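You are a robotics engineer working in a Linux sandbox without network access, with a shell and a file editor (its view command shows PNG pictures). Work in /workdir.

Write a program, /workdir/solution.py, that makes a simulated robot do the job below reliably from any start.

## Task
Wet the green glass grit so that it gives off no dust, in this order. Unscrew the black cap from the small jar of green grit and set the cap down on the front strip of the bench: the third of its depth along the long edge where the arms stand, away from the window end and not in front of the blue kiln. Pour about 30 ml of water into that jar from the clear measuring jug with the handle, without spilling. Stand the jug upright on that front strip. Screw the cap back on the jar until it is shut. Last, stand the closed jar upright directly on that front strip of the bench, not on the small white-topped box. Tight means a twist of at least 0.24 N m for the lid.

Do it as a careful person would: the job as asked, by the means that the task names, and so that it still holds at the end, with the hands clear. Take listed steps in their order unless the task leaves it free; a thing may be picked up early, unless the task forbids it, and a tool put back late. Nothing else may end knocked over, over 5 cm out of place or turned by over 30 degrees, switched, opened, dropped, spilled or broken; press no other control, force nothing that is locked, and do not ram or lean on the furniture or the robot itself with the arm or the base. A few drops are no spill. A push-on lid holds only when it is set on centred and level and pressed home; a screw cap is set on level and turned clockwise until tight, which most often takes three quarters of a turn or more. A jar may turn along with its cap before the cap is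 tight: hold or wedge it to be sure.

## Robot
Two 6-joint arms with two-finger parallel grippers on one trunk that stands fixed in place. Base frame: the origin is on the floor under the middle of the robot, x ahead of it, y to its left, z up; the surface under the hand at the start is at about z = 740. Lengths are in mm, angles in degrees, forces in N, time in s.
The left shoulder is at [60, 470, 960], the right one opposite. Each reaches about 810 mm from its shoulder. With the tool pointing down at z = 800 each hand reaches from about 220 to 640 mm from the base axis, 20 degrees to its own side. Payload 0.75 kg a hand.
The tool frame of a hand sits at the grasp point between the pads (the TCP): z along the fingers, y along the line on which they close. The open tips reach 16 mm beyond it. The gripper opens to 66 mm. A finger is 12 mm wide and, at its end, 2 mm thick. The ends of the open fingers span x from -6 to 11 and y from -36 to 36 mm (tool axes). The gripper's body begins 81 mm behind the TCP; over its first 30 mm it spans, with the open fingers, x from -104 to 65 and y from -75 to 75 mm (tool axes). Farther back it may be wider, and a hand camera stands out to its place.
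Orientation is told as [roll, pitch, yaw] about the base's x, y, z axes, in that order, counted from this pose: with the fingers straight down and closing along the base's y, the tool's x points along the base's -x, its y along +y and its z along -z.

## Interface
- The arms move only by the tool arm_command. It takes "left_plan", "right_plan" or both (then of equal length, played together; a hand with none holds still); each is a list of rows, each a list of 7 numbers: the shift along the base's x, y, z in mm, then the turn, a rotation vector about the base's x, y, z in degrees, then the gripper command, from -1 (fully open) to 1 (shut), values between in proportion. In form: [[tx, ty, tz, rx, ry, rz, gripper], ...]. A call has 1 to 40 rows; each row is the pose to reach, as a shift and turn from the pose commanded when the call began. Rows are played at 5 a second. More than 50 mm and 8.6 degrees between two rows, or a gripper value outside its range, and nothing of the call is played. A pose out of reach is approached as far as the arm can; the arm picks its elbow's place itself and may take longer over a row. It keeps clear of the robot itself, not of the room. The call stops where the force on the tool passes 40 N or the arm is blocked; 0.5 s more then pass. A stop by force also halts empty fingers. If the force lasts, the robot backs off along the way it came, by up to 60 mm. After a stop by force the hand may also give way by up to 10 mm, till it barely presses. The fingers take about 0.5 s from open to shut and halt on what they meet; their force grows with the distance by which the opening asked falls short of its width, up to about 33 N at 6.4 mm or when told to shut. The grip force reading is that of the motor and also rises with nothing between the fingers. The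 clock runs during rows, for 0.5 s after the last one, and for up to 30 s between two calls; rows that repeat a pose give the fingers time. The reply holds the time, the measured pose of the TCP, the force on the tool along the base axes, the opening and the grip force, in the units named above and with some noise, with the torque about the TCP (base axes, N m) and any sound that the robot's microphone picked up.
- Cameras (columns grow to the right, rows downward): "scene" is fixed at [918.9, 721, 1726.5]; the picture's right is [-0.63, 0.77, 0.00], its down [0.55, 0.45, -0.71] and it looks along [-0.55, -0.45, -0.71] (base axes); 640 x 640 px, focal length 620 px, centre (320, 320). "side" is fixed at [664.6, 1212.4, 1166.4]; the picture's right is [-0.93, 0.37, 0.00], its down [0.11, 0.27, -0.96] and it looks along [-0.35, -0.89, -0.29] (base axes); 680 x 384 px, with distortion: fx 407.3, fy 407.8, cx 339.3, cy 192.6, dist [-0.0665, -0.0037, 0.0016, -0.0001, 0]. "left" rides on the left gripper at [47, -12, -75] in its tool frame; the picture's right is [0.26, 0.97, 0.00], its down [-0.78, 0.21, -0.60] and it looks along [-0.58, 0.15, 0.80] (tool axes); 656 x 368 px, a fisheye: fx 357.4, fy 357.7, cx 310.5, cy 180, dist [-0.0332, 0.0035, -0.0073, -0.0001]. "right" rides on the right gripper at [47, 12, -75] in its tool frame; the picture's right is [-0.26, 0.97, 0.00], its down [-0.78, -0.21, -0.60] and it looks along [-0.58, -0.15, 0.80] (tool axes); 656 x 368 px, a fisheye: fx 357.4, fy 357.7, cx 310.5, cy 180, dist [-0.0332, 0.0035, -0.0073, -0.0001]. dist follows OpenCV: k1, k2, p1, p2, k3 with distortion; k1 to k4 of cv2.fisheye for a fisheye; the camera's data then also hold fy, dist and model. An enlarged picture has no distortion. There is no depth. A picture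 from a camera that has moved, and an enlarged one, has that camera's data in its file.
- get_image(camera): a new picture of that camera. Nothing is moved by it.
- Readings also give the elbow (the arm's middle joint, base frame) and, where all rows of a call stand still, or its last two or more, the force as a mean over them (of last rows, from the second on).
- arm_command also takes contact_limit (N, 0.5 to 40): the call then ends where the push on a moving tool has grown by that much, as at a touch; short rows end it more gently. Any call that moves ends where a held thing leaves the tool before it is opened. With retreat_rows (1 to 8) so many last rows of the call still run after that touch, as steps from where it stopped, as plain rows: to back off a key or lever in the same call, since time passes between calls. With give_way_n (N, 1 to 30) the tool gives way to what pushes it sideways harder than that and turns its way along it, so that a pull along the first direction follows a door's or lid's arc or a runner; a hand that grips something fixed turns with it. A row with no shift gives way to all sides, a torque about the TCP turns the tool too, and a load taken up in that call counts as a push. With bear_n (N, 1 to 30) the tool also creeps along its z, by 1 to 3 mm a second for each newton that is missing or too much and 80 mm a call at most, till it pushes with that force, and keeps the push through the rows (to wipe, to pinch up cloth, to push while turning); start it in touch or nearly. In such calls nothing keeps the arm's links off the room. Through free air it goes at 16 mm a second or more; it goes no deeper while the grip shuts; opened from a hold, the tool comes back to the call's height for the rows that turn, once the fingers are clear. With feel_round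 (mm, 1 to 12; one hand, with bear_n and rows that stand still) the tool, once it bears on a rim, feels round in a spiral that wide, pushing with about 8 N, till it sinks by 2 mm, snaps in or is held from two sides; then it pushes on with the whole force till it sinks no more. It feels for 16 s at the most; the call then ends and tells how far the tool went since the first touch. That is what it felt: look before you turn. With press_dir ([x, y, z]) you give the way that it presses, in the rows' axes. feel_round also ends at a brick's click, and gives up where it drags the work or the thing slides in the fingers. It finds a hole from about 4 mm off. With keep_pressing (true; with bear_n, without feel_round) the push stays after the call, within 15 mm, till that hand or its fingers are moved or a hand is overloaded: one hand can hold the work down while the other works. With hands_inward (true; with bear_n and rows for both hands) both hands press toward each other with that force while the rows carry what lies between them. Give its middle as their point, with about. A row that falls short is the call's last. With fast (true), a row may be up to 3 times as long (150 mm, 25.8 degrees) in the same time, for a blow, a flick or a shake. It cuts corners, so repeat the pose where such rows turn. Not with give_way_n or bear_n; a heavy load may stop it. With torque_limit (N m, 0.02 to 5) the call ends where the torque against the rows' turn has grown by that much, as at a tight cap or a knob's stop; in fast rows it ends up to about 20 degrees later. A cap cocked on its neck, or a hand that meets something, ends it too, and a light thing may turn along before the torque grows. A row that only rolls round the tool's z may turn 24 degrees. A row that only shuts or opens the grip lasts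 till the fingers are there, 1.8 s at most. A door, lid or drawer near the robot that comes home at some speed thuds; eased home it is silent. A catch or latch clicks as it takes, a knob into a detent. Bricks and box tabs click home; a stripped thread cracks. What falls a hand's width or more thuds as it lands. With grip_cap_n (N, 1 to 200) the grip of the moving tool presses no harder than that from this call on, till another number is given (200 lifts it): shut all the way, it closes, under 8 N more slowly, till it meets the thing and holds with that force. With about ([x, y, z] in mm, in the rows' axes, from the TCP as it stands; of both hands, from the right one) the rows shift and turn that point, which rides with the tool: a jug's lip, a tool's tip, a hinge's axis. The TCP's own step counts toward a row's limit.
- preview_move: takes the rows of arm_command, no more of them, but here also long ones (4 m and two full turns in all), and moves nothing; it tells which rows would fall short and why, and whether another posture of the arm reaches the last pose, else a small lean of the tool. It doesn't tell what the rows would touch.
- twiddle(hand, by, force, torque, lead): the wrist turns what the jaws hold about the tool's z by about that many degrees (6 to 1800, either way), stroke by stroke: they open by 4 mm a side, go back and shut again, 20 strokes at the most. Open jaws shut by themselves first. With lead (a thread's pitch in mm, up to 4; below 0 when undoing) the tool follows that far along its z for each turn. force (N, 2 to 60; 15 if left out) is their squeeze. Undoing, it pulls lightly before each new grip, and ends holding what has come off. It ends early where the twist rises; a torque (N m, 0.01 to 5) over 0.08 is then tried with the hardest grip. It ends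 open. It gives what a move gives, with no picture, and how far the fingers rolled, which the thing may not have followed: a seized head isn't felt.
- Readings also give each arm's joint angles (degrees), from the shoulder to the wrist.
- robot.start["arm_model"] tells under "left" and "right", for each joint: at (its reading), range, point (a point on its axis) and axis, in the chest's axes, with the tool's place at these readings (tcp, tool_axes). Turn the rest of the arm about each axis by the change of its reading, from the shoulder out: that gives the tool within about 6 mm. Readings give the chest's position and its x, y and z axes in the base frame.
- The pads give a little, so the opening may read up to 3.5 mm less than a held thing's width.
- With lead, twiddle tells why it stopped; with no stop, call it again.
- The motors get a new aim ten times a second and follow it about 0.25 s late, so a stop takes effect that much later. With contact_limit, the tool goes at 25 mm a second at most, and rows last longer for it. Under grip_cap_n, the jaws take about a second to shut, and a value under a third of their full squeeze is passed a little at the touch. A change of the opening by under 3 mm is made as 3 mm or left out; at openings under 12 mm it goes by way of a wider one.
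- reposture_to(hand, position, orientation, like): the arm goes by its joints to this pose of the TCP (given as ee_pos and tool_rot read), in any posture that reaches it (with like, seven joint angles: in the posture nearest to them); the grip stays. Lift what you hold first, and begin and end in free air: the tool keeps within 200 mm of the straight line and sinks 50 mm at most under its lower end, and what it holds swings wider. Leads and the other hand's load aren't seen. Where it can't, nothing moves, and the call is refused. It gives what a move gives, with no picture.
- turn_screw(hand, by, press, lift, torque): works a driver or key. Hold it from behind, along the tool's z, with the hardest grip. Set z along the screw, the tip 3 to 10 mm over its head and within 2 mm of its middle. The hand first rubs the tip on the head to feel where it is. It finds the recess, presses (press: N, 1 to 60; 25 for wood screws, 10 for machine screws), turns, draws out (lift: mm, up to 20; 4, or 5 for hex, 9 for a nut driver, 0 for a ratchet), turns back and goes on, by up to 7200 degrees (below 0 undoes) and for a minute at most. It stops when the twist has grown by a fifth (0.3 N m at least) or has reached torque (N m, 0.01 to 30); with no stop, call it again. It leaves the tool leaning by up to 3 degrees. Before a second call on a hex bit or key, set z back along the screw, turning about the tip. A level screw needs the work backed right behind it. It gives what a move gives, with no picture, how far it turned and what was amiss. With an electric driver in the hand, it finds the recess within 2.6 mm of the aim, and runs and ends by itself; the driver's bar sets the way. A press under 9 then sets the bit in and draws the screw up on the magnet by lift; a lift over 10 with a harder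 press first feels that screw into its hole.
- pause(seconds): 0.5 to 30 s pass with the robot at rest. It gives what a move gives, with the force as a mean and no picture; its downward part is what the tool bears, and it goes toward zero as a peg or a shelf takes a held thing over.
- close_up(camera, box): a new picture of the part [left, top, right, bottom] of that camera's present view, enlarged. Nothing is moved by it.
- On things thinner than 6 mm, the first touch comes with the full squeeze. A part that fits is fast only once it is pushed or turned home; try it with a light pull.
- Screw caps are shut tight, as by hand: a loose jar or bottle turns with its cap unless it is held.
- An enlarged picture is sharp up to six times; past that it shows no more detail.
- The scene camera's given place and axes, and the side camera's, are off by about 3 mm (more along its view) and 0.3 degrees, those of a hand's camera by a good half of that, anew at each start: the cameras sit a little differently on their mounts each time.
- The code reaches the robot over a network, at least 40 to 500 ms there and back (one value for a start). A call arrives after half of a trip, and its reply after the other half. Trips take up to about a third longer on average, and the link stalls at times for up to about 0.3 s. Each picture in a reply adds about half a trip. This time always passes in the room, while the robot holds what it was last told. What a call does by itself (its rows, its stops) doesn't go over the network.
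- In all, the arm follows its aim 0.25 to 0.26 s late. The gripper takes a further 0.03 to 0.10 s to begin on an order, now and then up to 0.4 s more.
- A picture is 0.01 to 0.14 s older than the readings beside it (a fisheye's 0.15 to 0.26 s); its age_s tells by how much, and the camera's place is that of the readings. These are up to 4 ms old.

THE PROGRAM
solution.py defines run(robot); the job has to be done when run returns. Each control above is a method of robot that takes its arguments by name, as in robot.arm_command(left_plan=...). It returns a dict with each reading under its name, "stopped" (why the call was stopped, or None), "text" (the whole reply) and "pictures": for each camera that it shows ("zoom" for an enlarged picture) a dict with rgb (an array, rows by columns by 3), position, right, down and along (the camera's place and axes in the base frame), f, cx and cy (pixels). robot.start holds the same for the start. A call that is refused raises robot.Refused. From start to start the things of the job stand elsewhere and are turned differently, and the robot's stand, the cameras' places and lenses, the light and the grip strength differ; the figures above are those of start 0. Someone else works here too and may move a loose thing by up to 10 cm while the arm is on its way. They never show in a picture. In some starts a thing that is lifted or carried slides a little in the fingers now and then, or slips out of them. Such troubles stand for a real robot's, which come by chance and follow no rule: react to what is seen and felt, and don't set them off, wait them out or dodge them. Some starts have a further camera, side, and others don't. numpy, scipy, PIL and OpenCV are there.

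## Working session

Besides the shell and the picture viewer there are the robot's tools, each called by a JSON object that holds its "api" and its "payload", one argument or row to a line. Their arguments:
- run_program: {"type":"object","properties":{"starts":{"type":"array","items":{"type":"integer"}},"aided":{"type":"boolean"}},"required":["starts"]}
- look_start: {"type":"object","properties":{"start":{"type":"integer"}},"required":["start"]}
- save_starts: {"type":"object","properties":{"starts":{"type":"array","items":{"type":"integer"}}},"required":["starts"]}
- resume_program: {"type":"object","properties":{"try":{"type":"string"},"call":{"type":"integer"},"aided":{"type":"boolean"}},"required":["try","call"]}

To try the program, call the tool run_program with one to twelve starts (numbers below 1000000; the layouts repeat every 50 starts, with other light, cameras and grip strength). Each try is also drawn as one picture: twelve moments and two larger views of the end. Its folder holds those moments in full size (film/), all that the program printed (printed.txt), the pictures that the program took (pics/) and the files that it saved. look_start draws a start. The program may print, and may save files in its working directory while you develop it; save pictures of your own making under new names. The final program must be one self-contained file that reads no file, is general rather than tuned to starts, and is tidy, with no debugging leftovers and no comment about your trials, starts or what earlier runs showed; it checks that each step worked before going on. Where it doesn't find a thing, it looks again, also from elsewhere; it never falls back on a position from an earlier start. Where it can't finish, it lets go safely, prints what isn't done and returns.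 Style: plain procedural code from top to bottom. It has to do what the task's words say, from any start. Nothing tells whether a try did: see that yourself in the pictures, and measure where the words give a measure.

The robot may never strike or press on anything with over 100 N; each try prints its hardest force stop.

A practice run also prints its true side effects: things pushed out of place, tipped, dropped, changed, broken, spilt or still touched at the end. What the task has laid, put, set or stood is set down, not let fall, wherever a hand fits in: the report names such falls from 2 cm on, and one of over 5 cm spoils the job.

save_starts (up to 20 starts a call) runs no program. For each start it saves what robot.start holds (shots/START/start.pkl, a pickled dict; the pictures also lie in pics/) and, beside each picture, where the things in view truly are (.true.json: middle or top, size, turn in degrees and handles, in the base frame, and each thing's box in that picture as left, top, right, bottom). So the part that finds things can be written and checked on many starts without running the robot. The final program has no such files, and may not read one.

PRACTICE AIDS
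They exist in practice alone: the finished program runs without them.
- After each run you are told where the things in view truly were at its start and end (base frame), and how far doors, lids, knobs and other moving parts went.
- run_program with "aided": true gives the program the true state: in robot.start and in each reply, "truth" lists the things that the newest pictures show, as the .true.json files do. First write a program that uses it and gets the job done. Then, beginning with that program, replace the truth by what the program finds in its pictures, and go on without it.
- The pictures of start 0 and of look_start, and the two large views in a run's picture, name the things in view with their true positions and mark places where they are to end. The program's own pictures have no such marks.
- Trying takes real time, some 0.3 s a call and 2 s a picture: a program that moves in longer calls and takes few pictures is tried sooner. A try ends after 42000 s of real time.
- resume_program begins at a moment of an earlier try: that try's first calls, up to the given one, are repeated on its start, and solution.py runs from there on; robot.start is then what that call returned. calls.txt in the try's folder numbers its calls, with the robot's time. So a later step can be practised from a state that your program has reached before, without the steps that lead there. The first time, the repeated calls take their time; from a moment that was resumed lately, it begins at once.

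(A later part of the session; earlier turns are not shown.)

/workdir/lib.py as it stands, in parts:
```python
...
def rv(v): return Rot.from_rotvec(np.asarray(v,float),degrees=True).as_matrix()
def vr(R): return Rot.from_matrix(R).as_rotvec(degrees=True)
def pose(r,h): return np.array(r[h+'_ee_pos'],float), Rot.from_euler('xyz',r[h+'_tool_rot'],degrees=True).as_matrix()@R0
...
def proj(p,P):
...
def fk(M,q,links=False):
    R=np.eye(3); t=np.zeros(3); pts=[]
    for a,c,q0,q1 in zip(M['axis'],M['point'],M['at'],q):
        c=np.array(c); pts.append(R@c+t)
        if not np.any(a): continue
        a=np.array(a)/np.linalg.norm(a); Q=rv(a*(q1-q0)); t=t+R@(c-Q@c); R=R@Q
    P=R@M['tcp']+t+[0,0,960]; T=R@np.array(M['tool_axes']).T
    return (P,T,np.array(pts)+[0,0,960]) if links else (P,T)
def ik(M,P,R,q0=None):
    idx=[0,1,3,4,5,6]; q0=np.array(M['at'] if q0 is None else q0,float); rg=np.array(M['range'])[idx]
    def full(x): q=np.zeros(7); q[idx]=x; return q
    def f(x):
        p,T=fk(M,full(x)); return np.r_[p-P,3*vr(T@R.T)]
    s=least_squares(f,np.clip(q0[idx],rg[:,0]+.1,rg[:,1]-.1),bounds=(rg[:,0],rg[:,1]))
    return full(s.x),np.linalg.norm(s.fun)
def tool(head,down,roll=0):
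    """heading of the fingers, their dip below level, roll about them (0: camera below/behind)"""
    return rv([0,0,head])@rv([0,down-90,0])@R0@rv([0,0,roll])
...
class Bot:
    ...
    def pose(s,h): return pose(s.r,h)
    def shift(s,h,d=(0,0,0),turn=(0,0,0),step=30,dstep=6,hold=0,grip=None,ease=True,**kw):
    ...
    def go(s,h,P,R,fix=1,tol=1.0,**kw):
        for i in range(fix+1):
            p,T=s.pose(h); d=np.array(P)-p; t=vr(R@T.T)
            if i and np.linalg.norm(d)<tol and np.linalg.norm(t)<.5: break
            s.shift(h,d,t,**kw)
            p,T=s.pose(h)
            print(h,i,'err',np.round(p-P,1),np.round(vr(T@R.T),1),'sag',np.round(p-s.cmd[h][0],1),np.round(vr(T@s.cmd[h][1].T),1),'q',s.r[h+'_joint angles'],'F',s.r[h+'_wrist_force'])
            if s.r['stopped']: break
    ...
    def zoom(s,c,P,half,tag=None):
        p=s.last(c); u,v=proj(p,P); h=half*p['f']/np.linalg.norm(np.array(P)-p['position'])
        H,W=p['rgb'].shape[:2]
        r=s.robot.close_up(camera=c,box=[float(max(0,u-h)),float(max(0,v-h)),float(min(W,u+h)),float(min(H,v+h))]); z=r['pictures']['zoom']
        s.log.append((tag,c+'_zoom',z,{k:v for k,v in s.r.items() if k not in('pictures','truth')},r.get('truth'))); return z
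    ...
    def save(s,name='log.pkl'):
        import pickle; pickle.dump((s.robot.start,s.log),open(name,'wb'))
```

View /workdir/view/a.png

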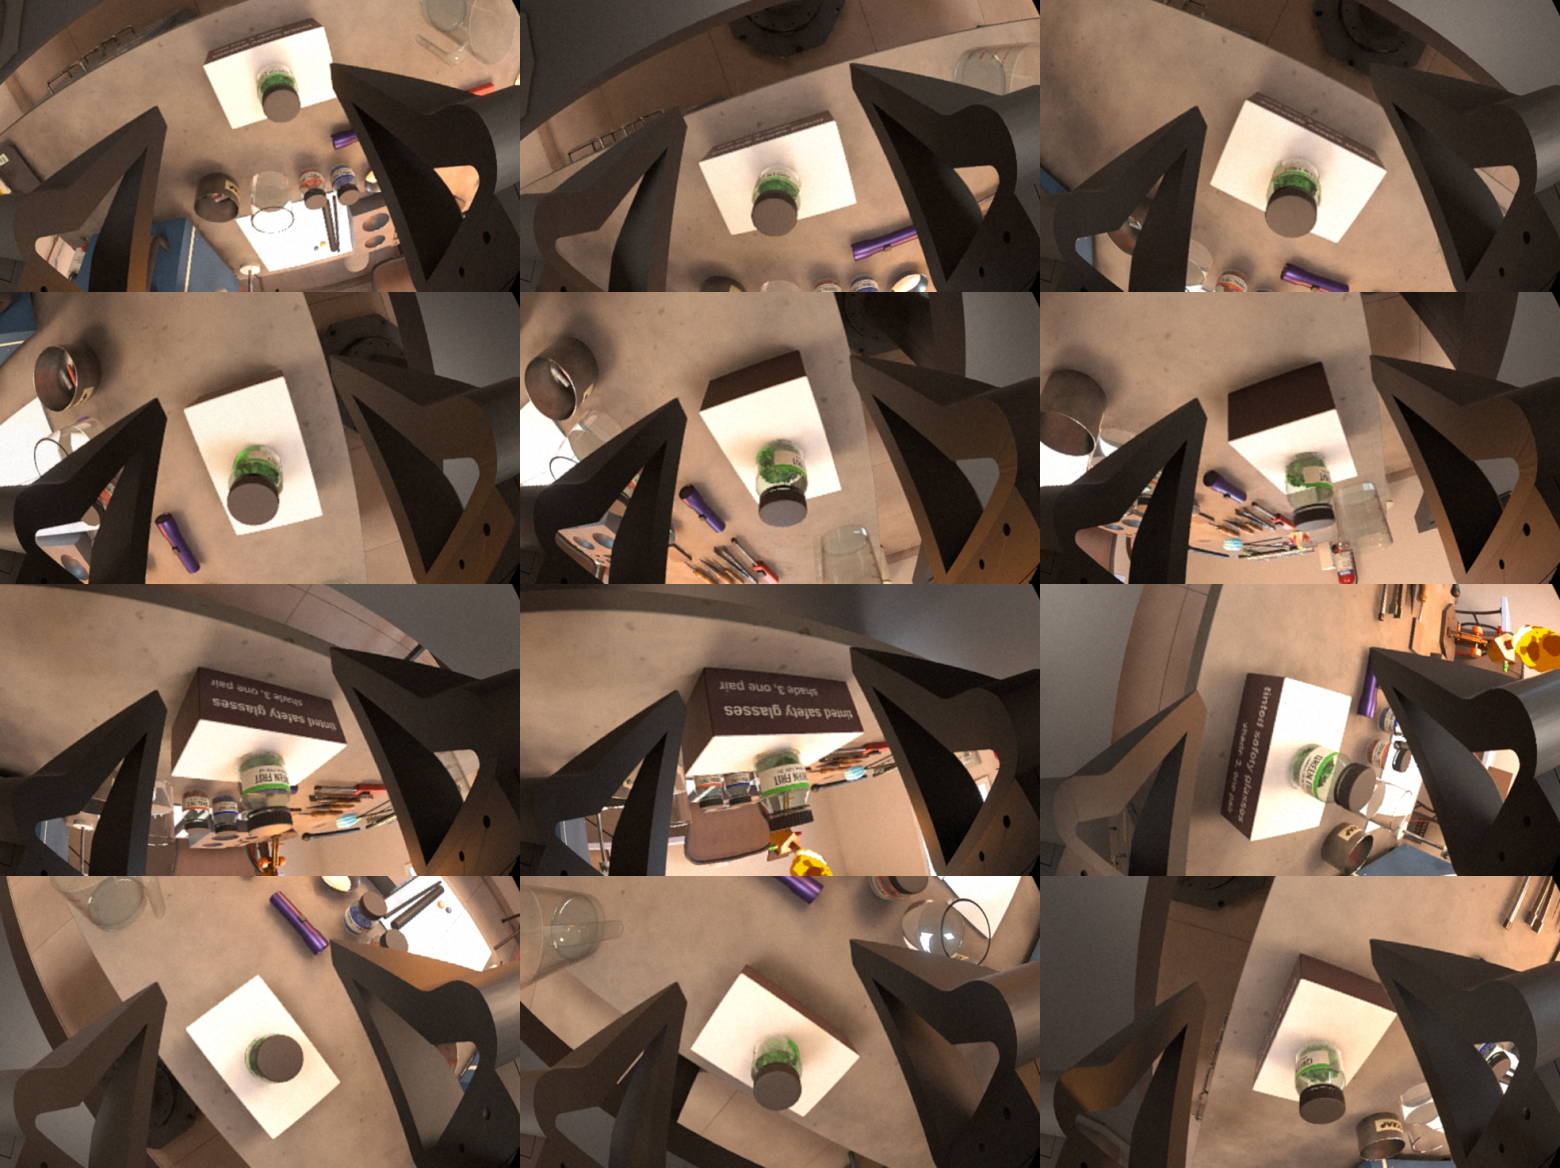

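View /workdir/view/b.png

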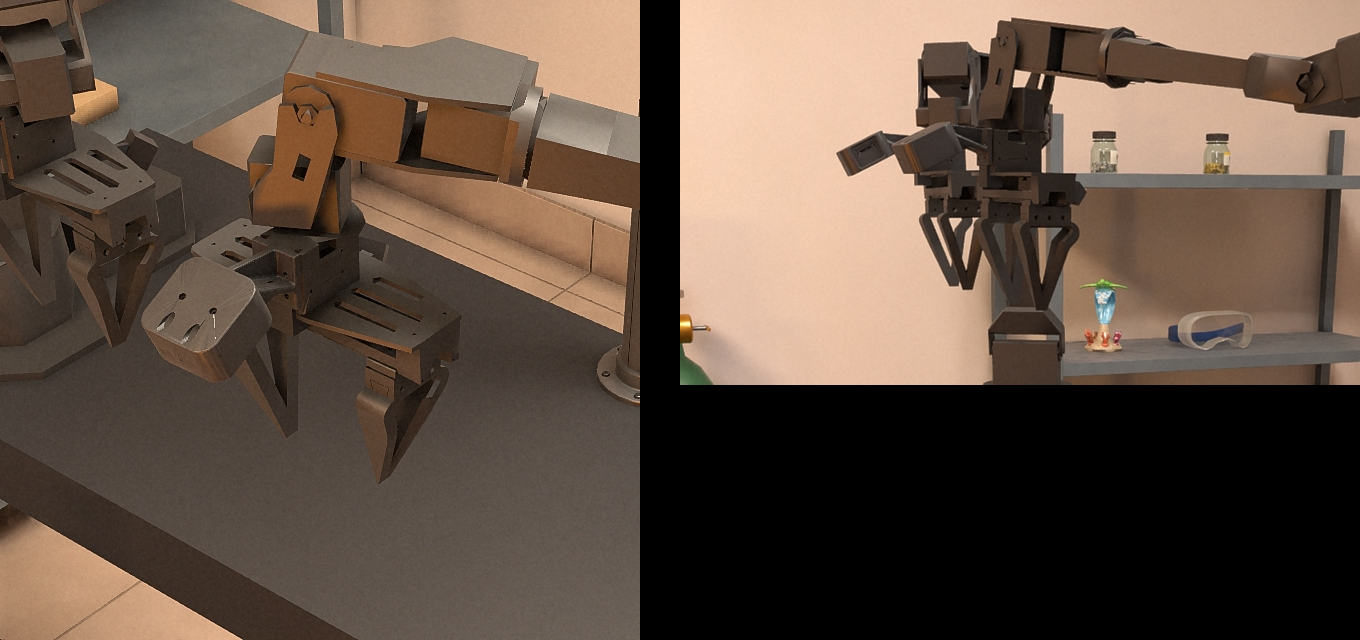

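```bash
cd /workdir; cat > ana1.py <<'EOF'
from lib import *
import pickle,sys
np.set_printoptions(precision=1,suppress=True,linewidth=200)
def samp(img,uv):
    uv=np.asarray(uv,np.float32); sh=uv.shape[:-1]; m=uv.reshape(-1,1,2); 
    n=len(m); pad=(-n)%1000; m=np.concatenate([m,np.zeros((pad,1,2),np.float32)]).reshape(-1,1000,2)
    o=cv2.remap(img,m[...,0]-.5,m[...,1]-.5,cv2.INTER_LINEAR,borderMode=cv2.BORDER_REPLICATE)
    return o.reshape((-1,)+img.shape[2:])[:n].reshape(sh+img.shape[2:])
def moved(p,x,about):
    Q=rv(x[3:]); q=dict(p); q['position']=about+Q@(p['position']-about)+x[:3]
    for k in('right','down','along'): q[k]=Q@p[k]
    return q
def boxmodel(c):
    t=np.linspace(-.9,.9,20); P=[];N=[]
    for s in(1,-1):
        P+=[[55*s,85*a,0] for a in t]+[[55*a,85*s,0] for a in t]; N+=[[s,0,0]]*20+[[0,s,0]]*20
    P=np.array(P)+[c[0],c[1],806]; N=np.array(N,float)
    return P,N
def capmodel(c):
    a=np.linspace(0,2*np.pi,40,endpoint=False); N=np.c_[np.cos(a),np.sin(a),0*a]
    return N*21.5+[c[0],c[1],881.5],N
def pnp(p,c,tcp):
    g=p['rgb'].astype(np.float32).min(2)
    P,N=boxmodel(c); best=(-1e9,)
    gs=cv2.GaussianBlur(g,(0,0),2)
    for a in np.arange(-10,10.1,1):
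      for b in np.arange(-10,10.1,1):
        for r in (-6,-3,0,3,6):
            x=np.r_[0,0,0,a*p['right']+b*p['down']+r*p['along']]
            q=moved(p,x,tcp); s=(samp(gs,proj(q,P-N*6))-samp(gs,proj(q,P+N*6))).mean()
            if s>best[0]: best=(s,x)
    x=best[1]
    for reach in (10,6,3,3):
        q=moved(p,x,tcp); Tn=np.cross([0,0,1],N); uv=proj(q,P); t=proj(q,P+Tn)-uv; n=np.c_[t[:,1],-t[:,0]]; n/=np.linalg.norm(n,axis=1)[:,None]
        n*=np.sign(((proj(q,P+N)-uv)*n).sum(1))[:,None]
        s=np.arange(-reach,reach+.01,.25); pr=samp(g,uv[:,None]+n[:,None]*(s-.75)[:,None])-samp(g,uv[:,None]+n[:,None]*(s+.75)[:,None])
        k=pr.argmax(1); ok=(pr.max(1)>15)&(samp(g,uv+n*(s[k]-3)[:,None])>.75*np.median(samp(g,proj(q,P-N*6)))); e=uv+n*s[k][:,None]
        f=lambda x:((proj(moved(p,x,tcp),P)-e)*n).sum(1)[ok]
        x=least_squares(f,x,loss='cauchy',f_scale=.7).x
    return x,ok.sum(),np.median(abs(f(x))),moved(p,x,tcp)
if __name__=='__main__':
  out=[]
  for run in sys.argv[1:]:
    st,log=pickle.load(open(run+'/log.pkl','rb')); c=[t for t in st['truth'] if t['name']=='dark lens box'][0]['centre']
    for tag,cam,p,r,tr in log:
        if tag!='cal': continue
        P,R=pose(r,cam); x,n,res,q=pnp(p,c,P)
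        Pm,Rm=fk(st['arm_model'][cam],r[cam+'_joint angles'])
        print(cam,'dP',x[:3],'dR',x[3:],'toolP',R.T@x[:3],'toolR',R.T@x[3:],n,'%.2f'%res,np.array(r[cam+'_joint angles']),'fkerr',np.round(np.linalg.norm(Pm-P),1))
        out.append((run,cam,x,n,res,r,st['arm_model'][cam]))
  pickle.dump(out,open('cal.pkl','wb'))
EOF
python3 ana1.py runs/004_start0 runs/004_start7
```

```text
right dP [-4.  3.  3.] dR [ 1.3  0.6 -5.2] toolP [ 4.  3. -3.] toolR [-1.4  0.6  5.2] 65 0.06 [60.1 12.8  0.  68.2 -0.1 99.5 60. ] fkerr 0.4
right dP [-3.1  4.2  3.8] dR [-0.5  0.5 -5.2] toolP [ 4.3  4.2 -2.5] toolR [-1.3  0.5  5.1] 73 0.04 [ 56.1  29.2   0.   57.7  17.3 104.   59. ] fkerr 0.5
right dP [-3.9  2.6  1.9] dR [ 0.2 -0.7 -5.2] toolP [ 1.5  4.6 -1.5] toolR [-1.5 -0.7  5. ] 72 0.05 [ 54.   21.2   0.   75.6   3.2 103.2   8.9] fkerr 0.3
right dP [-3.   2.2  2. ] dR [ 1.3 -1.1 -5.2] toolP [-1.4  3.  -2.7] toolR [-0.7 -1.3  5.2] 80 0.16 [ 49.9  16.9   0.   82.1 -12.7  96.7 -40.2] fkerr 0.2
right dP [-2.4  0.9  2.3] dR [ 1.3  0.  -5.6] toolP [-1.   2.4 -2.3] toolR [ 0.  -1.3  5.6] 68 0.09 [ 37.    1.2   0.  109.1   0.4  68.7 -52.8] fkerr 0.3
right dP [ 0.  -0.9  2.6] dR [ 0.8  1.3 -5.8] toolP [-0.1  0.  -2.7] toolR [ 0.8 -0.8  5.9] 73 0.22 [ 15.9  -2.9   0.  128.8  25.4  51.4 -89.5] fkerr 0.5
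right dP [-2.9  1.8  0.4] dR [ 2.7  1.7 -5.5] toolP [ 0.6  3.4 -0.7] toolR [-1.1 -0.6  6.2] 71 0.22 [ 63.8 -10.1   0.  139.5 -12.5  33.   27.9] fkerr 0.3
right dP [-2.1  1.1 -0.6] dR [ 2.8  3.2 -4.8] toolP [0.9 2.2 0.1] toolR [-0.9  0.2  6.4] 69 0.19 [ 67.3  -5.    0.  152.5 -86.2  11.7 105.1] fkerr 0.4
right dP [-3.6  2.8  2.2] dR [ 3.2  3.8 -4.3] toolP [ 4.6  1.2 -2. ] toolR [0.5 0.5 6.5] 70 0.20 [ 80.    6.6   0.  118.9 -58.9  28.3 172.1] fkerr 0.5
right dP [-0.8  1.9  4.6] dR [ 3.5  2.7 -3.7] toolP [ 4.2  0.2 -2.8] toolR [0.2 0.8 5.7] 80 0.04 [ 58.    4.2   0.   99.1 -15.6  34.6 172.4] fkerr 0.3
right dP [0.7 1.6 2.7] dR [ 2.5  1.5 -4.9] toolP [ 2.4 -0.1 -2.2] toolR [1.2 0.7 5.5] 72 0.04 [ 48.4  49.4   0.   23.5  -4.1  90.9 172.5] fkerr 0.9
right dP [-2.6  4.1  2.6] dR [ 1.2  0.7 -5.1] toolP [ 4.8  0.6 -2.6] toolR [-0.3  1.5  5. ] 67 0.21 [ 65.5  56.8   0.   16.8   0.8 107.6 115.9] fkerr 0.6
right dP [-4.8  3.9  2.3] dR [ 1.   0.8 -5.7] toolP [ 0.7  6.2 -2.3] toolR [-1.3 -0.2  5.7] 72 0.22 [ 58.9  -4.7   0.  112.8   0.4  72.1  13.5] fkerr 0.4
left dP [-3.3 -7.9  3.2] dR [-0.6 -0.4  1.8] toolP [ 3.9 -7.8 -2.6] toolR [ 0.9 -0.4 -1.7] 58 0.08 [ 58.5  48.8   0.   15.1  11.9 122.4  64.7] fkerr 0.6
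left dP [-4.7 -4.4  0.6] dR [-1.4 -1.   1.8] toolP [ 4.6 -4.5  0.3] toolR [ 1.8 -1.  -1.5] 53 0.21 [ 58.6  50.1   0.   16.2  12.3 121.8  62.8] fkerr 0.3
left dP [-5.1 -4.3 -0.2] dR [-1.2 -0.9  1.8] toolP [ 4.5 -4.7  1.2] toolR [ 1.5 -1.  -1.5] 48 0.13 [ 58.7  50.    0.   16.8  12.  122.   59.2] fkerr 0.3
left dP [-1.8 -3.5  1. ] dR [-1.1 -0.4  1.5] toolP [-3.5 -1.7 -1. ] toolR [-0.4 -1.1 -1.5] 67 0.03 [ 55.7  30.    0.   67.7   0.   82.2 -34.9] fkerr 0.5
left dP [-1.5 -2.3  1.7] dR [-0.6 -0.8  2. ] toolP [-2.8 -1.6 -0.8] toolR [-1.5 -0.6 -1.6] 72 0.15 [ 45.4  13.3   0.  105.5  19.   47.5 -55.3] fkerr 0.6
left dP [-4.4 -4.  -0.4] dR [-1.9  0.1  1. ] toolP [ 0.4 -5.9  0.2] toolR [ 1.  -1.3 -1.4] 66 0.18 [ 75.9  20.8   0.   97.9 -15.1  45.1  40. ] fkerr 0.5
left dP [-5.2 -5.1  0.8] dR [-1.9 -0.1  1. ] toolP [ 4.6 -5.6 -1.4] toolR [ 1.7 -0.4 -1.3] 62 0.19 [ 75.6  61.    0.   16.7 -10.2  94.6  69.2] fkerr 0.5
left dP [-5.  -5.6  0.6] dR [-1.9 -0.2  1. ] toolP [ 4.5 -6.  -1.1] toolR [ 1.6 -0.4 -1.4] 63 0.20 [75.4 61.6  0.  15.5 -9.8 95.2 70.4] fkerr 0.6
left dP [-5.2 -4.9  0.4] dR [-2.  -0.2  0.9] toolP [ 4.8 -5.2 -1. ] toolR [ 1.7 -0.4 -1.2] 63 0.24 [75.3 61.5  0.  15.6 -9.8 95.2 70.8] fkerr 0.6
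left dP [-4.6 -5.6 -0.1] dR [-1.3 -0.4  1.6] toolP [-0.7 -7.2  0.1] toolR [ 0.7 -1.2 -1.6] 67 0.04 [70.7 30.8  0.  62.4  0.3 87.5 26. ] fkerr 0.4
right dP [ 5.1 -2.3 -3.5] dR [-3.8 -2.7 -2.7] toolP [-5.1 -2.2  3.5] toolR [ 3.7 -2.6  2.8] 54 0.03 [59.7 10.1  0.  71.9  0.1 98.5 59.6] fkerr 0.4
right dP [ 4.9 -1.4 -4.9] dR [-5.  -2.  -2.6] toolP [-6.3 -1.4  2.9] toolR [ 3.8 -2.   4.1] 72 0.21 [ 51.7  38.3   0.   41.8  17.1 111.8  56.5] fkerr 0.6
right dP [ 4.6 -1.6 -0.4] dR [-5.  -2.4 -2.1] toolP [-2.1 -4.4 -0.4] toolR [4.2 1.8 3.8] 72 0.04 [ 49.3  28.2   0.   64.4   1.6 107.4   4.6] fkerr 0.3
right dP [ 4.6 -1.7  3.2] dR [-4.2 -2.1 -2.3] toolP [ 2.7 -4.5 -2.5] toolR [1.2 4.2 2.8] 80 0.19 [ 45.2  23.4   0.   72.1 -13.9  98.7 -45.7] fkerr 0.2
right dP [ 1.3 -5.  -0.9] dR [-4.  -0.8 -1.5] toolP [ 5.  -1.3  0.9] toolR [0.8 4.  1.4] 68 0.04 [ 32.6   8.8   0.   99.3   0.   71.2 -57.3] fkerr 0.6
right dP [-3.7 -3.8 -1.3] dR [-3.2  2.  -0.3] toolP [ 4.1  3.7 -0.1] toolR [-1.7  3.2  0.9] 72 0.06 [ 13.7   5.2   0.  118.5  24.5  54.2 -90.3] fkerr 0.4
right dP [ 4.3 -4.9 -4.2] dR [-2.8 -0.9 -0.4] toolP [ 1.8 -6.5  3.8] toolR [ 2.6  1.4 -0.5] 70 0.19 [ 54.1  -5.8   0.  134.5  -6.8  31.9  13.9] fkerr 0.6
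right dP [ 6.4 -2.1 -5.1] dR [-1.8 -0.6 -0.3] toolP [ 0.1 -6.   5.9] toolR [ 1.6  0.8 -0.7] 69 0.10 [ 55.   -3.    0.  147.4 -59.9   6.4  68.7] fkerr 0.7
right dP [ 4.5  0.2 -4.1] dR [-1.8 -1.6 -0.7] toolP [-3.1 -0.6  5.2] toolR [ 0.1 -2.2 -1.2] 67 0.19 [ 72.    8.6   0.  116.1 -54.7  22.9 162. ] fkerr 0.3
right dP [ 1.2  0.6 -6.3] dR [-2.7 -0.6 -1.2] toolP [-3.3 -1.4  5.4] toolR [-1.4 -2.6 -0.8] 80 0.04 [ 52.5   8.9   0.   92.1 -10.   34.6 163.7] fkerr 0.7
right dP [ -5.1  17.4 -19.8] dR [-10.1  -0.4  -2.7] toolP [  6.1 -16.1  20.6] toolR [-6.1 -8.5 -0. ] 52 0.12 [ 45.8  54.    0.   19.3  -3.2  88.9 167.5] fkerr 0.2
right dP [  1.7  -6.  -12.3] dR [-4.  -1.  -3.6] toolP [-7.9 -0.2 11.3] toolR [-1.1 -4.4  3. ] 69 0.15 [ 52.6  54.2   0.   18.2   1.3  97.1 137.5] fkerr 0.5
right dP [ 5.7 -5.4 -2.7] dR [-3.9 -1.6 -1.5] toolP [-0.2 -7.9  2.7] toolR [3.9 1.6 1.5] 72 0.04 [ 52.3   0.1   0.  106.9  -0.1  73.    6.8] fkerr 0.3
left dP [-1.1 -3.5  6. ] dR [1.  0.2 6.2] toolP [ 2.3 -3.5 -5.7] toolR [ 0.2  0.2 -6.3] 53 0.10 [ 54.7  49.    0.   13.6  11.1 123.5  60.5] fkerr 0.6
left dP [ 0.1 -3.6  6.2] dR [1.1 0.4 6.2] toolP [ 1.1 -3.5 -6.1] toolR [ 0.2  0.4 -6.3] 51 0.16 [ 54.9  49.6   0.   13.5  11.1 123.6  59.7] fkerr 0.4
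left dP [ 1.3 -6.2  8.9] dR [1.7 0.7 6.4] toolP [ 0.2 -6.1 -9. ] toolR [-0.4  0.8 -6.6] 48 0.05 [ 55.   49.8   0.   13.2  10.9 124.1  57.3] fkerr 0.5
left dP [-3.8  1.6 -0.1] dR [0.4 0.8 6.5] toolP [ 1.6 -3.8  0.1] toolR [ 0.8  0.4 -6.5] 68 0.06 [ 51.3  37.8   0.   54.7   0.1  88.1 -39. ] fkerr 0.2
left dP [-1.4  2.3  5.2] dR [-0.1  2.   6.6] toolP [ 0.2 -1.3 -5.7] toolR [-0.5 -0.1 -6.9] 72 0.04 [ 40.5  19.4   0.   96.2  19.9  51.9 -60.1] fkerr 0.5
left dP [-2.2  1.1  1. ] dR [-1.9  1.6  6.3] toolP [ 1.9 -0.8 -1.7] toolR [ 0.2 -0.1 -6.8] 67 0.21 [ 69.3  23.3   0.   93.8 -12.   45.5  31.7] fkerr 0.3
left dP [-3.4 -1.2  2.7] dR [-1.8  0.9  6. ] toolP [ 2.5 -1.8 -3.3] toolR [ 0.5  0.2 -6.3] 60 0.24 [70.7 63.   0.  13.3 -9.5 94.5 61.3] fkerr 0.2
left dP [-3.3 -1.6  2.7] dR [-1.7  0.8  6.1] toolP [ 2.4 -2.2 -3.1] toolR [ 0.4  0.2 -6.4] 63 0.06 [70.7 63.1  0.  13.1 -9.3 94.7 62.4] fkerr 0.5
left dP [-3.3 -1.9  3.2] dR [-1.6  0.9  6.1] toolP [ 2.3 -2.5 -3.6] toolR [ 0.3  0.3 -6.4] 61 0.12 [70.7 63.2  0.  13.1 -9.3 94.7 62.6] fkerr 0.8
left dP [-3.4 -0.6  2.3] dR [-0.3  0.1  6.6] toolP [ 2.  -2.9 -2.3] toolR [ 0.3 -0.1 -6.6] 67 0.04 [65.7 35.2  0.  54.6  0.1 90.5 21. ] fkerr 0.3
```

```bash
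cd /workdir; cat > ana2.py <<'EOF'
from lib import *
import pickle
np.set_printoptions(precision=1,suppress=True,linewidth=200)
out=pickle.load(open('cal.pkl','rb'))
for run in sorted({o[0] for o in out}):
  for h in('right','left'):
    D=[o for o in out if o[0]==run and o[1]==h and np.linalg.norm(o[2][:3])<13]
    for name in ('joints','joints+tool','joints+tool+base'):
        def f(x):
            res=[]
            for o in D:
                q=np.array(o[5][h+'_joint angles']); M=o[6]
                P0,T0=fk(M,q); dq=np.insert(x[:6],2,0); P,T=fk(M,q+dq)
                if 'tool' in name: P=P+T@x[6:9]; T=T@rv(x[9:12])
                if 'base' in name: P=P+x[12:15]
                res.append(np.r_[P-P0-o[2][:3],3*(vr(T@T0.T)-o[2][3:])])
            return np.r_[np.ravel(res),x*.02]
        s=least_squares(f,np.zeros(15),loss='soft_l1'); r=s.fun[:-15].reshape(-1,6)
        print(run,h,name,s.x,'rms',r[:,:3].std(0),r[:,3:].std(0)/3)
EOF
python3 ana2.py
```

```text
runs/004_start0 right joints [ 0.  -0.5  0.2  1.1 -0.6  5.3  0.   0.   0.   0.   0.   0.   0.   0.   0. ] rms [1.3 1.8 0.9] [0.2 0.2 0.1]
runs/004_start0 right joints+tool [-0.1 -0.3  0.   1.1 -0.5  2.6  1.7  1.3 -0.4 -0.1 -0.   2.6  0.   0.   0. ] rms [0.6 0.9 0.6] [0.2 0.2 0.1]
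runs/004_start0 right joints+tool+base [-0.3 -0.1 -0.3  1.1 -0.5  2.5  1.9  1.  -1.1 -0.1  0.   2.5 -2.6 -0.  -0.8] rms [0.7 0.5 0.6] [0.2 0.2 0.1]
runs/004_start0 left joints [ 0.6 -0.5  0.8  0.  -1.6  2.   0.   0.   0.   0.   0.   0.   0.   0.   0. ] rms [0.9 1.2 1.2] [0.3 0.2 0.1]
runs/004_start0 left joints+tool [ 0.5 -0.4  0.3 -0.  -1.3  1.   1.6 -0.1  1.4  0.2 -0.  -1.   0.   0.   0. ] rms [0.6 1.2 1.1] [0.2 0.3 0.2]
runs/004_start0 left joints+tool+base [-0.2  0.   0.3  0.  -1.8  0.6  1.3  1.2  0.7  0.2  0.  -0.6 -7.3 -1.8  2.9] rms [0.7 1.  1.1] [0.2 0.2 0.1]
runs/004_start7 right joints [ 0.7  1.3 -1.1 -3.6  2.   3.2  0.   0.   0.   0.   0.   0.   0.   0.   0. ] rms [1.1 2.8 2.4] [0.3 0.3 0.2]
runs/004_start7 right joints+tool [ 0.7  1.4 -1.  -3.5  1.8  1.6 -0.7 -0.  -2.5  0.2 -0.1  1.6  0.   0.   0. ] rms [1.4 2.  2.4] [0.2 0.4 0.2]
runs/004_start7 right joints+tool+base [ 0.7  0.1  0.3 -3.5  1.8  1.6  1.7  0.2 -5.1  0.2 -0.1  1.6  5.5  6.2 -5.5] rms [1.8 0.8 1.7] [0.2 0.4 0.2]
runs/004_start7 left joints [ 0.2 -0.7  0.8  0.4 -0.4  6.7  0.   0.   0.   0.   0.   0.   0.   0.   0. ] rms [1.5 2.1 2.4] [0.3 0.3 0.1]
runs/004_start7 left joints+tool [-0.1  0.1  0.2  0.4 -0.4  3.2  1.9 -2.  -5.9  0.   0.  -3.2  0.   0.   0. ] rms [1.1 1.1 2.3] [0.3 0.3 0.1]
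runs/004_start7 left joints+tool+base [ 0.5  0.6  0.3  0.4 -0.8  3.5  1.6 -2.8  0.1  0.  -0.1 -3.5  4.2  4.8 10.6] rms [0.9 0.9 2.3] [0.3 0.4 0.1]
```

```bash
cd /workdir; cat > solution.py <<'EOF'
import sys; sys.path.insert(0,'/workdir')
from lib import *
import pickle
def run(robot):
    sys.stdout=open('out.txt','w')
    b=Bot(robot); h='left'; M=robot.start['arm_model'][h]
    b.go(h,[400,60,1000],tool(-50,90),fix=0)
    q0,_=ik(M,*b.cmd[h]); log=[]
    amp=np.array([2,2,0,2,4,4,6.])
    for s in list(np.arange(0,1,.25))+list(np.arange(1,-1,-.2))+list(np.arange(-1,1,.2))+[1,1,.5,0,0]:
        q=q0+amp*s; P,R=fk(M,q); 
        b.shift(h,P-b.cmd[h][0],vr(R@b.cmd[h][1].T),hold=1)
        qm,_=ik(M,*b.pose(h),q); log.append((s,q,qm,b.r[h+'_wrist_force'],b.r[h+'_wrist_torque'],b.r['t']))
    for k in range(3):
        b.r=robot.pause(seconds=3); qm,_=ik(M,*b.pose(h),q); log.append((s,q,qm,b.r[h+'_wrist_force'],b.r[h+'_wrist_torque'],b.r['t']))
    pickle.dump(log,open('fr.pkl','wb')); sys.stdout.flush()
EOF
```

```text
(no output)
```

{"api": "run_program", "payload": {
  "starts": [0,7,3]
}}

```text
start 0: the program ran to its end; ended at 44 s after 33 calls; force stops 0; side effects: none; picture: runs/005_start0/film.png
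truly, at the start (base frame, mm): green frit jar middle [380.0, -100.0, 842.0], turned -90.0 degrees; lid middle [380.0, -100.0, 876.0], turned -90.0 degrees; bench front strip top [400.0, 200.0, 740.0], turned -90.0 degrees; measuring jug middle [354.0, 216.0, 812.0], turned -63.0 degrees; dark lens box middle [380.0, -100.0, 773.0], turned -90.0 degrees; ultraviolet lamp slider middle [555.0, 21.0, 769.0], slid to -0.0 (shut 0.0, open 8.0); ultraviolet hand lamp middle [555.0, 23.0, 754.0], turned -90.0 degrees
truly, at the end (base frame, mm): green frit jar middle [380.0, -100.0, 842.0], turned -90.0 degrees; lid middle [380.0, -100.0, 876.0], turned -90.0 degrees; bench front strip top [400.0, 200.0, 740.0], turned -90.0 degrees; measuring jug middle [354.0, 216.0, 812.0], turned -63.0 degrees; dark lens box middle [380.0, -100.0, 773.0], turned -90.0 degrees; ultraviolet lamp slider middle [555.0, 21.0, 769.0], slid to -0.0 (shut 0.0, open 8.0); ultraviolet hand lamp middle [555.0, 23.0, 754.0], turned -90.0 degrees; lid middle [650.0, -30.0, 810.0], turned -90.0 degrees; lid middle [635.0, -95.0, 810.0], turned -90.0 degrees; cobalt frit jar middle [650.0, -30.0, 776.0], turned -90.0 degrees; coral frit jar middle [635.0, -95.0, 776.0], turned -90.0 degrees; lighter button middle [555.0, 287.0, 761.0], slid to -0.0 (shut 0.0, open 6.0); frit dish middle [685.0, 55.0, 753.0], turned -90.0 degrees; tweezer arm middle [612.0, 253.0, 748.0], turned to -0.0 degrees (shut 0.0, open 5.0); spark lighter middle [555.0, 257.0, 750.0], turned -90.0 degrees; glass mashing tweezers middle [600.0, 275.0, 748.0], turned -90.0 degrees
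truly, parts that move: ultraviolet lamp slider slides from 0 (shut) to 8 (open) mm: -0 at the start, -0 to -0 on the way, -0 at the end; lighter button slides from 0 (shut) to 6 (open) mm: -0 at the start, -0 to -0 on the way, -0 at the end; tweezer arm turns from 0 (shut) to 5 (open) degrees: -0 at the start, -0 to -0 on the way, -0 at the end

start 7: the program ran to its end; ended at 46 s after 33 calls; force stops 0; side effects: none; picture: runs/005_start7/film.png
truly, at the start (base frame, mm): green frit jar middle [430.0, -100.0, 842.0], turned -90.0 degrees; lid middle [430.0, -100.0, 876.0], turned -90.0 degrees; bench front strip top [450.0, 200.0, 740.0], turned -90.0 degrees; measuring jug middle [388.0, 182.0, 812.0], turned 4.0 degrees; dark lens box middle [430.0, -100.0, 773.0], turned -90.0 degrees
truly, at the end (base frame, mm): green frit jar middle [430.0, -100.0, 842.0], turned -90.0 degrees; lid middle [430.0, -100.0, 876.0], turned -90.0 degrees; bench front strip top [450.0, 200.0, 740.0], turned -90.0 degrees; measuring jug middle [388.0, 182.0, 812.0], turned 4.0 degrees; dark lens box middle [430.0, -100.0, 773.0], turned -90.0 degrees; ultraviolet hand lamp middle [605.0, 23.0, 754.0], turned -90.0 degrees; lid middle [700.0, -30.0, 810.0], turned -90.0 degrees; lid middle [685.0, -95.0, 810.0], turned -90.0 degrees; cobalt frit jar middle [700.0, -30.0, 776.0], turned -90.0 degrees; lighter button middle [605.0, 287.0, 761.0], slid to -0.0 (shut 0.0, open 6.0); coral frit jar middle [685.0, -95.0, 776.0], turned -90.0 degrees; spark lighter middle [605.0, 258.0, 750.0], turned -90.0 degrees; tweezer arm middle [662.0, 253.0, 748.0], turned to -0.0 degrees (shut 0.0, open 5.0); glass mashing tweezers middle [650.0, 275.0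, 748.0], turned -90.0 degrees; frit dish middle [735.0, 55.0, 753.0], turned -90.0 degrees; quench jar middle [675.0, -180.0, 790.0], turned -90.0 degrees
truly, parts that move: lighter button slides from 0 (shut) to 6 (open) mm: -0 at the start, -0 to -0 on the way, -0 at the end; tweezer arm turns from 0 (shut) to 5 (open) degrees: -0 at the start, -0 to -0 on the way, -0 at the end

start 3: the program ran to its end; ended at 42 s after 33 calls; force stops 0; side effects: none; picture: runs/005_start3/film.png
truly, at the start (base frame, mm): green frit jar middle [430.0, -200.0, 842.0], turned -90.0 degrees; lid middle [430.0, -200.0, 876.0], turned -90.0 degrees; bench front strip top [450.0, 100.0, 740.0], turned -90.0 degrees; measuring jug middle [468.0, 162.0, 812.0], turned 1.0 degrees; dark lens box middle [430.0, -200.0, 773.0], turned -90.0 degrees; lid middle [685.0, -195.0, 810.0], turned -90.0 degrees; quench jar middle [675.0, -280.0, 790.0], turned -90.0 degrees; scrap glass tin middle [650.0, -385.0, 770.0], turned -90.0 degrees
truly, at the end (base frame, mm): green frit jar middle [430.0, -200.0, 842.0], turned -90.0 degrees; lid middle [430.0, -200.0, 876.0], turned -90.0 degrees; bench front strip top [450.0, 100.0, 740.0], turned -90.0 degrees; measuring jug middle [468.0, 162.0, 812.0], turned 1.0 degrees; lighter button middle [605.0, 187.0, 761.0], slid to -0.0 (shut 0.0, open 6.0); dark lens box middle [430.0, -200.0, 773.0], turned -90.0 degrees; ultraviolet lamp slider middle [605.0, -79.0, 769.0], slid to -0.0 (shut 0.0, open 8.0); spark lighter middle [605.0, 157.0, 750.0], turned -90.0 degrees; ultraviolet hand lamp middle [605.0, -77.0, 754.0], turned -90.0 degrees; glass mashing tweezers middle [650.0, 175.0, 748.0], turned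 -90.0 degrees; tweezer arm middle [662.0, 153.0, 748.0], turned to -0.0 degrees (shut 0.0, open 5.0); lid middle [700.0, -130.0, 810.0], turned -90.0 degrees; tungsten pick middle [695.0, 190.0, 747.0], turned -90.0 degrees; cobalt frit jar middle [700.0, -130.0, 776.0], turned -90.0 degrees; lid middle [685.0, -195.0, 810.0], turned -90.0 degrees; frit dish middle [735.0, -45.0, 753.0], turned -90.0 degrees
truly, parts that move: lighter button slides from 0 (shut) to 6 (open) mm: -0 at the start, -0 to -0 on the way, -0 at the end; ultraviolet lamp slider slides from 0 (shut) to 8 (open) mm: -0 at the start, -0 to -0 on the way, -0 at the end; tweezer arm turns from 0 (shut) to 5 (open) degrees: -0 at the start, -0 to -0 on the way, -0 at the end
```

```bash
cd /workdir; python3 -c "
import pickle,numpy as np
np.set_printoptions(precision=2,suppress=True,linewidth=200)
for s in (0,7,3):
    L=pickle.load(open(f'runs/005_start{s}/fr.pkl','rb'))
    if s==0:
        for l in L: print('%.2f'%l[0],np.delete(l[1]-l[2],2),l[3],l[4],l[5])
    print(s,'up',np.delete(L[24][1]-L[24][2],2),'down',np.delete(L[14][1]-L[14][2],2))
"
```

```text
0.00 [ 0.23  0.64 -1.66 -0.91  0.62 -0.  ] [-18.3, 21.5, -10.1] [-0.3, -0.22, 0.04] 3.5
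0.25 [ 0.49  0.89 -1.78 -0.77  0.74  0.21] [-10.5, 13.4, -3.4] [-0.23, -0.29, -0.01] 4.6
0.50 [ 0.55  0.83 -1.18 -0.78  0.97  0.59] [0.1, 0.2, 2.6] [-0.18, -0.23, -0.04] 5.7
0.75 [ 0.41  0.86 -0.98 -0.85  0.9   0.1 ] [3.2, -3.5, 4.8] [-0.09, -0.23, 0.0] 6.8
1.00 [ 0.31  0.64 -0.62 -0.73  0.52  0.05] [1.9, -2.0, 4.3] [-0.24, -0.32, 0.02] 7.8
0.80 [ 0.04 -0.06 -0.7  -0.91 -0.2  -0.39] [-15.4, 18.5, -7.4] [0.1, 0.16, 0.0] 8.9
0.60 [ 0.18 -0.51 -0.87 -1.06  0.1  -0.36] [1.4, -2.3, -0.2] [0.29, 0.29, -0.01] 9.9
0.40 [ 0.23 -0.96 -0.78 -1.26 -0.44  0.  ] [-6.6, 7.1, -6.0] [0.13, 0.26, 0.0] 10.9
0.20 [ 0.15 -1.35 -1.07 -1.11 -0.04  0.04] [13.5, -16.3, 1.9] [0.23, 0.3, 0.0] 12.0
0.00 [ 0.33 -1.74 -0.55 -1.22 -0.61  0.14] [-3.0, 2.0, -6.5] [0.07, 0.15, 0.02] 13.0
-0.20 [ 0.25 -2.05 -0.3  -1.18 -0.76 -0.11] [-1.2, 0.0, -6.5] [0.12, 0.24, -0.01] 14.1
-0.40 [ 0.26 -2.18  0.03 -1.2  -0.93  0.21] [-1.6, 1.2, -7.9] [-0.05, 0.03, -0.01] 15.1
-0.60 [ 0.16 -2.72  0.82 -1.26 -1.44  0.01] [-1.9, 2.1, -7.3] [0.13, 0.23, 0.03] 16.1
-0.80 [ 0.22 -2.38  0.73 -1.15 -1.08  0.05] [13.7, -16.2, 3.1] [0.22, 0.31, 0.03] 17.1
-1.00 [ 0.36 -2.15  0.06 -1.38 -0.73  0.19] [9.0, -11.6, 0.6] [0.23, 0.33, 0.05] 18.1
-0.80 [ 0.62 -1.67  0.45 -1.08 -0.48  0.63] [16.8, -17.8, 5.5] [-0.09, -0.17, 0.0] 19.2
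-0.60 [ 0.62 -1.29  0.09 -1.01 -0.19  0.77] [18.1, -19.0, 7.4] [0.09, -0.05, -0.03] 20.2
-0.40 [ 0.69 -0.9   0.46 -1.1  -0.43  0.56] [4.5, -5.2, 1.6] [-0.26, -0.26, -0.09] 21.3
-0.20 [ 0.6  -0.47  0.82 -0.93 -0.65  0.48] [5.8, -6.7, 3.9] [-0.04, -0.17, -0.01] 22.3
-0.00 [ 0.73  0.06 -0.47 -1.11  0.2   0.77] [9.3, -10.0, 6.0] [-0.01, -0.08, -0.01] 23.3
0.20 [ 0.6   0.52 -0.79 -0.73  0.48  0.76] [5.9, -7.0, 5.8] [-0.18, -0.26, 0.01] 24.3
0.40 [ 0.6   0.89 -1.36 -0.83  0.86  0.4 ] [4.2, -5.6, 5.2] [-0.14, -0.24, -0.01] 25.4
0.60 [ 0.55  0.92 -1.24 -0.72  0.29  0.28] [-10.4, 13.2, -4.0] [-0.28, -0.31, 0.01] 26.4
0.80 [ 0.65  0.73 -0.86 -0.94  0.11  0.42] [-10.6, 14.0, -3.4] [-0.23, -0.33, 0.04] 27.4
1.00 [ 0.52  1.01 -1.16 -0.8   0.47  0.33] [-3.8, 5.6, 0.2] [-0.28, -0.29, 0.05] 28.5
1.00 [ 0.5   0.94 -1.08 -0.82  0.36  0.31] [-3.6, 6.6, 0.9] [-0.24, -0.29, 0.01] 29.5
0.50 [ 0.31 -0.1  -1.29 -1.05 -0.25 -0.16] [-12.0, 13.7, -6.6] [0.24, 0.31, -0.01] 30.5
0.00 [ 0.4  -1.23 -0.38 -1.21 -0.69  0.4 ] [3.4, -5.5, -1.3] [0.21, 0.29, -0.01] 31.8
0.00 [ 0.42 -1.16 -0.44 -1.11 -0.4   0.34] [9.3, -11.7, 2.3] [0.23, 0.29, -0.01] 32.8
0.00 [ 0.45 -1.1  -0.45 -1.11 -0.35  0.37] [8.7, -10.0, 1.6] [0.18, 0.23, -0.04] 36.4
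0.00 [ 0.46 -1.03 -0.41 -1.01 -0.36  0.4 ] [8.1, -10.2, 0.8] [0.11, 0.16, 0.01] 40.0
0.00 [ 0.43 -0.94 -0.45 -1.01 -0.31  0.38] [7.1, -8.7, 1.4] [0.1, 0.17, 0.0] 43.7
0 up [ 0.52  1.01 -1.16 -0.8   0.47  0.33] down [ 0.36 -2.15  0.06 -1.38 -0.73  0.19]
7 up [ 0.54  0.51 -0.2  -0.87 -0.27  0.08] down [ 0.36 -2.64  1.08 -1.41 -1.05  0.31]
3 up [ 0.6   0.79  0.31 -0.85 -0.29  0.43] down [ 0.32 -2.32  0.87 -1.4  -1.35  0.48]
```

```bash
cd /workdir; python3 -c "
import pickle,numpy as np
from lib import *
np.set_printoptions(precision=1,suppress=True,linewidth=200)
for s in (0,):
    M=pickle.load(open(f'shots/{s}/start.pkl','rb'))['arm_model']['left']
    L=pickle.load(open(f'runs/005_start{s}/fr.pkl','rb'))
    for l in L:
        P,R=fk(M,l[1]); p,r=fk(M,l[2])
        print('%.2f'%l[0],P,p-P,vr(r@R.T),np.round(np.delete(l[2]-L[0][2],2),2).tolist())
"; tail -c 600 runs/005_start0/out.txt
```

```text
0.00 [ 400.   60. 1000.] [-2.6  1.5 -2.6] [-0.3  0.9  0.1] [0.0, 0.0, 0.0, 0.0, 0.0, 0.0]
0.25 [390.9  58.4 992.9] [-0.5  3.4 -0.9] [-0.4  0.7  0.2] [0.24, 0.25, 0.62, 0.86, 0.88, 1.29]
0.50 [381.7  57.  986.1] [1.6 1.8 1.6] [-1.   0.2 -0.1] [0.67, 0.81, 0.53, 1.87, 1.65, 2.41]
0.75 [372.5  55.9 979.5] [0.6 0.5 2.9] [-1.1  0.2  0.3] [1.31, 1.28, 0.83, 2.94, 2.72, 4.4]
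1.00 [363.3  54.9 973.3] [0.1 0.4 2.7] [-0.9  0.3  0.2] [1.91, 2.0, 0.97, 3.81, 4.1, 5.95]
0.80 [370.7  55.7 978.3] [-3.9  0.5 -3.7] [0.2 1.3 0.3] [1.78, 2.31, 0.64, 3.2, 4.02, 5.19]
0.60 [378.   56.5 983.4] [-2.8  0.4 -8.7] [0.4 1.6 0.4] [1.25, 2.35, 0.42, 2.55, 2.92, 3.96]
0.40 [385.4  57.6 988.8] [ -3.9   1.2 -12.4] [0.9 2.3 0.1] [0.8, 2.4, -0.08, 1.95, 2.66, 2.4]
0.20 [392.7  58.7 994.3] [ -3.5   0.5 -17.7] [ 1.2  2.4 -0. ] [0.47, 2.39, -0.19, 1.0, 1.46, 1.16]
0.00 [ 400.   60. 1000.] [ -2.6   1.4 -18.8] [1.5 2.8 0. ] [-0.11, 2.38, -1.11, 0.31, 1.23, -0.14]
-0.20 [ 407.3   61.4 1005.9] [ -2.8   0.6 -20.7] [1.6 2.9 0.2] [-0.42, 2.29, -1.76, -0.53, 0.58, -1.09]
-0.40 [ 414.5   63.  1011.9] [ -2.4   0.1 -20.5] [ 1.6  2.9 -0.1] [-0.83, 2.03, -2.49, -1.31, -0.05, -2.61]
-0.60 [ 421.6   64.8 1018.2] [ -2.6  -1.4 -21.8] [ 1.7  3.1 -0. ] [-1.13, 2.16, -3.68, -2.05, -0.34, -3.61]
-0.80 [ 428.7   66.7 1024.6] [ -1.2  -1.5 -19.3] [ 1.3  2.7 -0. ] [-1.6, 1.42, -3.99, -2.96, -1.5, -4.85]
-1.00 [ 435.7   68.7 1031.1] [ -1.1  -0.8 -20.8] [ 1.2  2.9 -0.1] [-2.13, 0.79, -3.72, -3.53, -2.65, -6.19]
-0.80 [ 428.7   66.7 1024.6] [  2.3   0.6 -13.9] [ 0.6  1.9 -0.2] [-1.99, 0.72, -3.71, -3.03, -2.1, -5.43]
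-0.60 [ 421.6   64.8 1018.2] [  2.2   1.  -12. ] [ 0.4  1.6 -0.3] [-1.59, 0.73, -2.94, -2.3, -1.59, -4.37]
-0.40 [ 414.5   63.  1011.9] [ 2.3  1.5 -6.2] [-0.   1.4 -0. ] [-1.27, 0.75, -2.92, -1.41, -0.55, -2.96]
-0.20 [ 407.3   61.4 1005.9] [ 1.9  1.4 -0.2] [-0.4  0.9 -0. ] [-0.77, 0.71, -2.87, -0.78, 0.47, -1.68]
-0.00 [ 400.   60. 1000.] [ 1.9  2.4 -1.8] [-0.6  1.  -0.2] [-0.51, 0.58, -1.19, 0.2, 0.42, -0.77]
0.20 [392.7  58.7 994.3] [1.8 2.5 0.8] [-0.7  0.4 -0.2] [0.03, 0.52, -0.47, 0.62, 0.94, 0.44]
0.40 [385.4  57.6 988.8] [1.2 2.6 1.2] [-0.8  0.4  0.1] [0.43, 0.55, 0.51, 1.52, 1.36, 2.0]
0.60 [378.   56.5 983.4] [0.2 3.9 2.3] [-0.5  0.6  0.2] [0.87, 0.92, 0.78, 2.21, 2.73, 3.32]
0.80 [370.7  55.7 978.3] [0.6 3.4 2.6] [-0.6  0.8  0.1] [1.18, 1.51, 0.8, 3.23, 3.71, 4.38]
1.00 [363.3  54.9 973.3] [0.2 2.8 3.5] [-0.8  0.5  0.2] [1.71, 1.63, 1.5, 3.89, 4.15, 5.67]
1.00 [363.3  54.9 973.3] [0.  2.8 3.3] [-0.7  0.5  0.2] [1.72, 1.7, 1.43, 3.91, 4.26, 5.69]
0.50 [381.7  57.  986.1] [-3.5  3.1 -7. ] [0.6 1.8 0.3] [0.92, 1.74, 0.63, 2.14, 2.87, 3.16]
0.00 [ 400.   60. 1000.] [ -2.1   1.8 -13.3] [ 1.   2.4 -0.2] [-0.17, 1.88, -1.28, 0.29, 1.31, -0.4]
0.00 [ 400.   60. 1000.] [ -1.2   1.5 -13. ] [ 0.8  2.1 -0.1] [-0.19, 1.8, -1.21, 0.2, 1.01, -0.34]
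0.00 [ 400.   60. 1000.] [ -0.9   1.6 -12.5] [ 0.8  2.1 -0.1] [-0.22, 1.74, -1.2, 0.2, 0.97, -0.37]
0.00 [ 400.   60. 1000.] [ -0.5   1.9 -11.6] [ 0.7  1.9 -0.1] [-0.24, 1.67, -1.25, 0.09, 0.98, -0.41]
0.00 [ 400.   60. 1000.] [ -0.7   1.7 -11. ] [ 0.7  1.9 -0.1] [-0.21, 1.58, -1.2, 0.1, 0.93, -0.38]
left 0 err [-3.3  1.9 -2.5] [-0.2  1.   0.2] sag [-3.3  1.9 -2.5] [-0.2  1.   0.2] q [50.2, 38.6, 0.0, 43.8, 0.9, 98.2, 0.4] F [-18.3, 21.7, -9.1]
```

```bash
cd /workdir
cat > solution.py <<'EOF'
import sys; sys.path.insert(0,'/workdir')
from lib import *
def run(robot):
    b=Bot(robot)
    T={t['name']:t for t in robot.start['truth']}
    for c in ('scene','side'):
        b.zoom(c,T['measuring jug']['centre'],115)
    b.zoom('side',T['green frit jar']['centre'],50)
    b.save()
EOF
```

```text
(no output)
```

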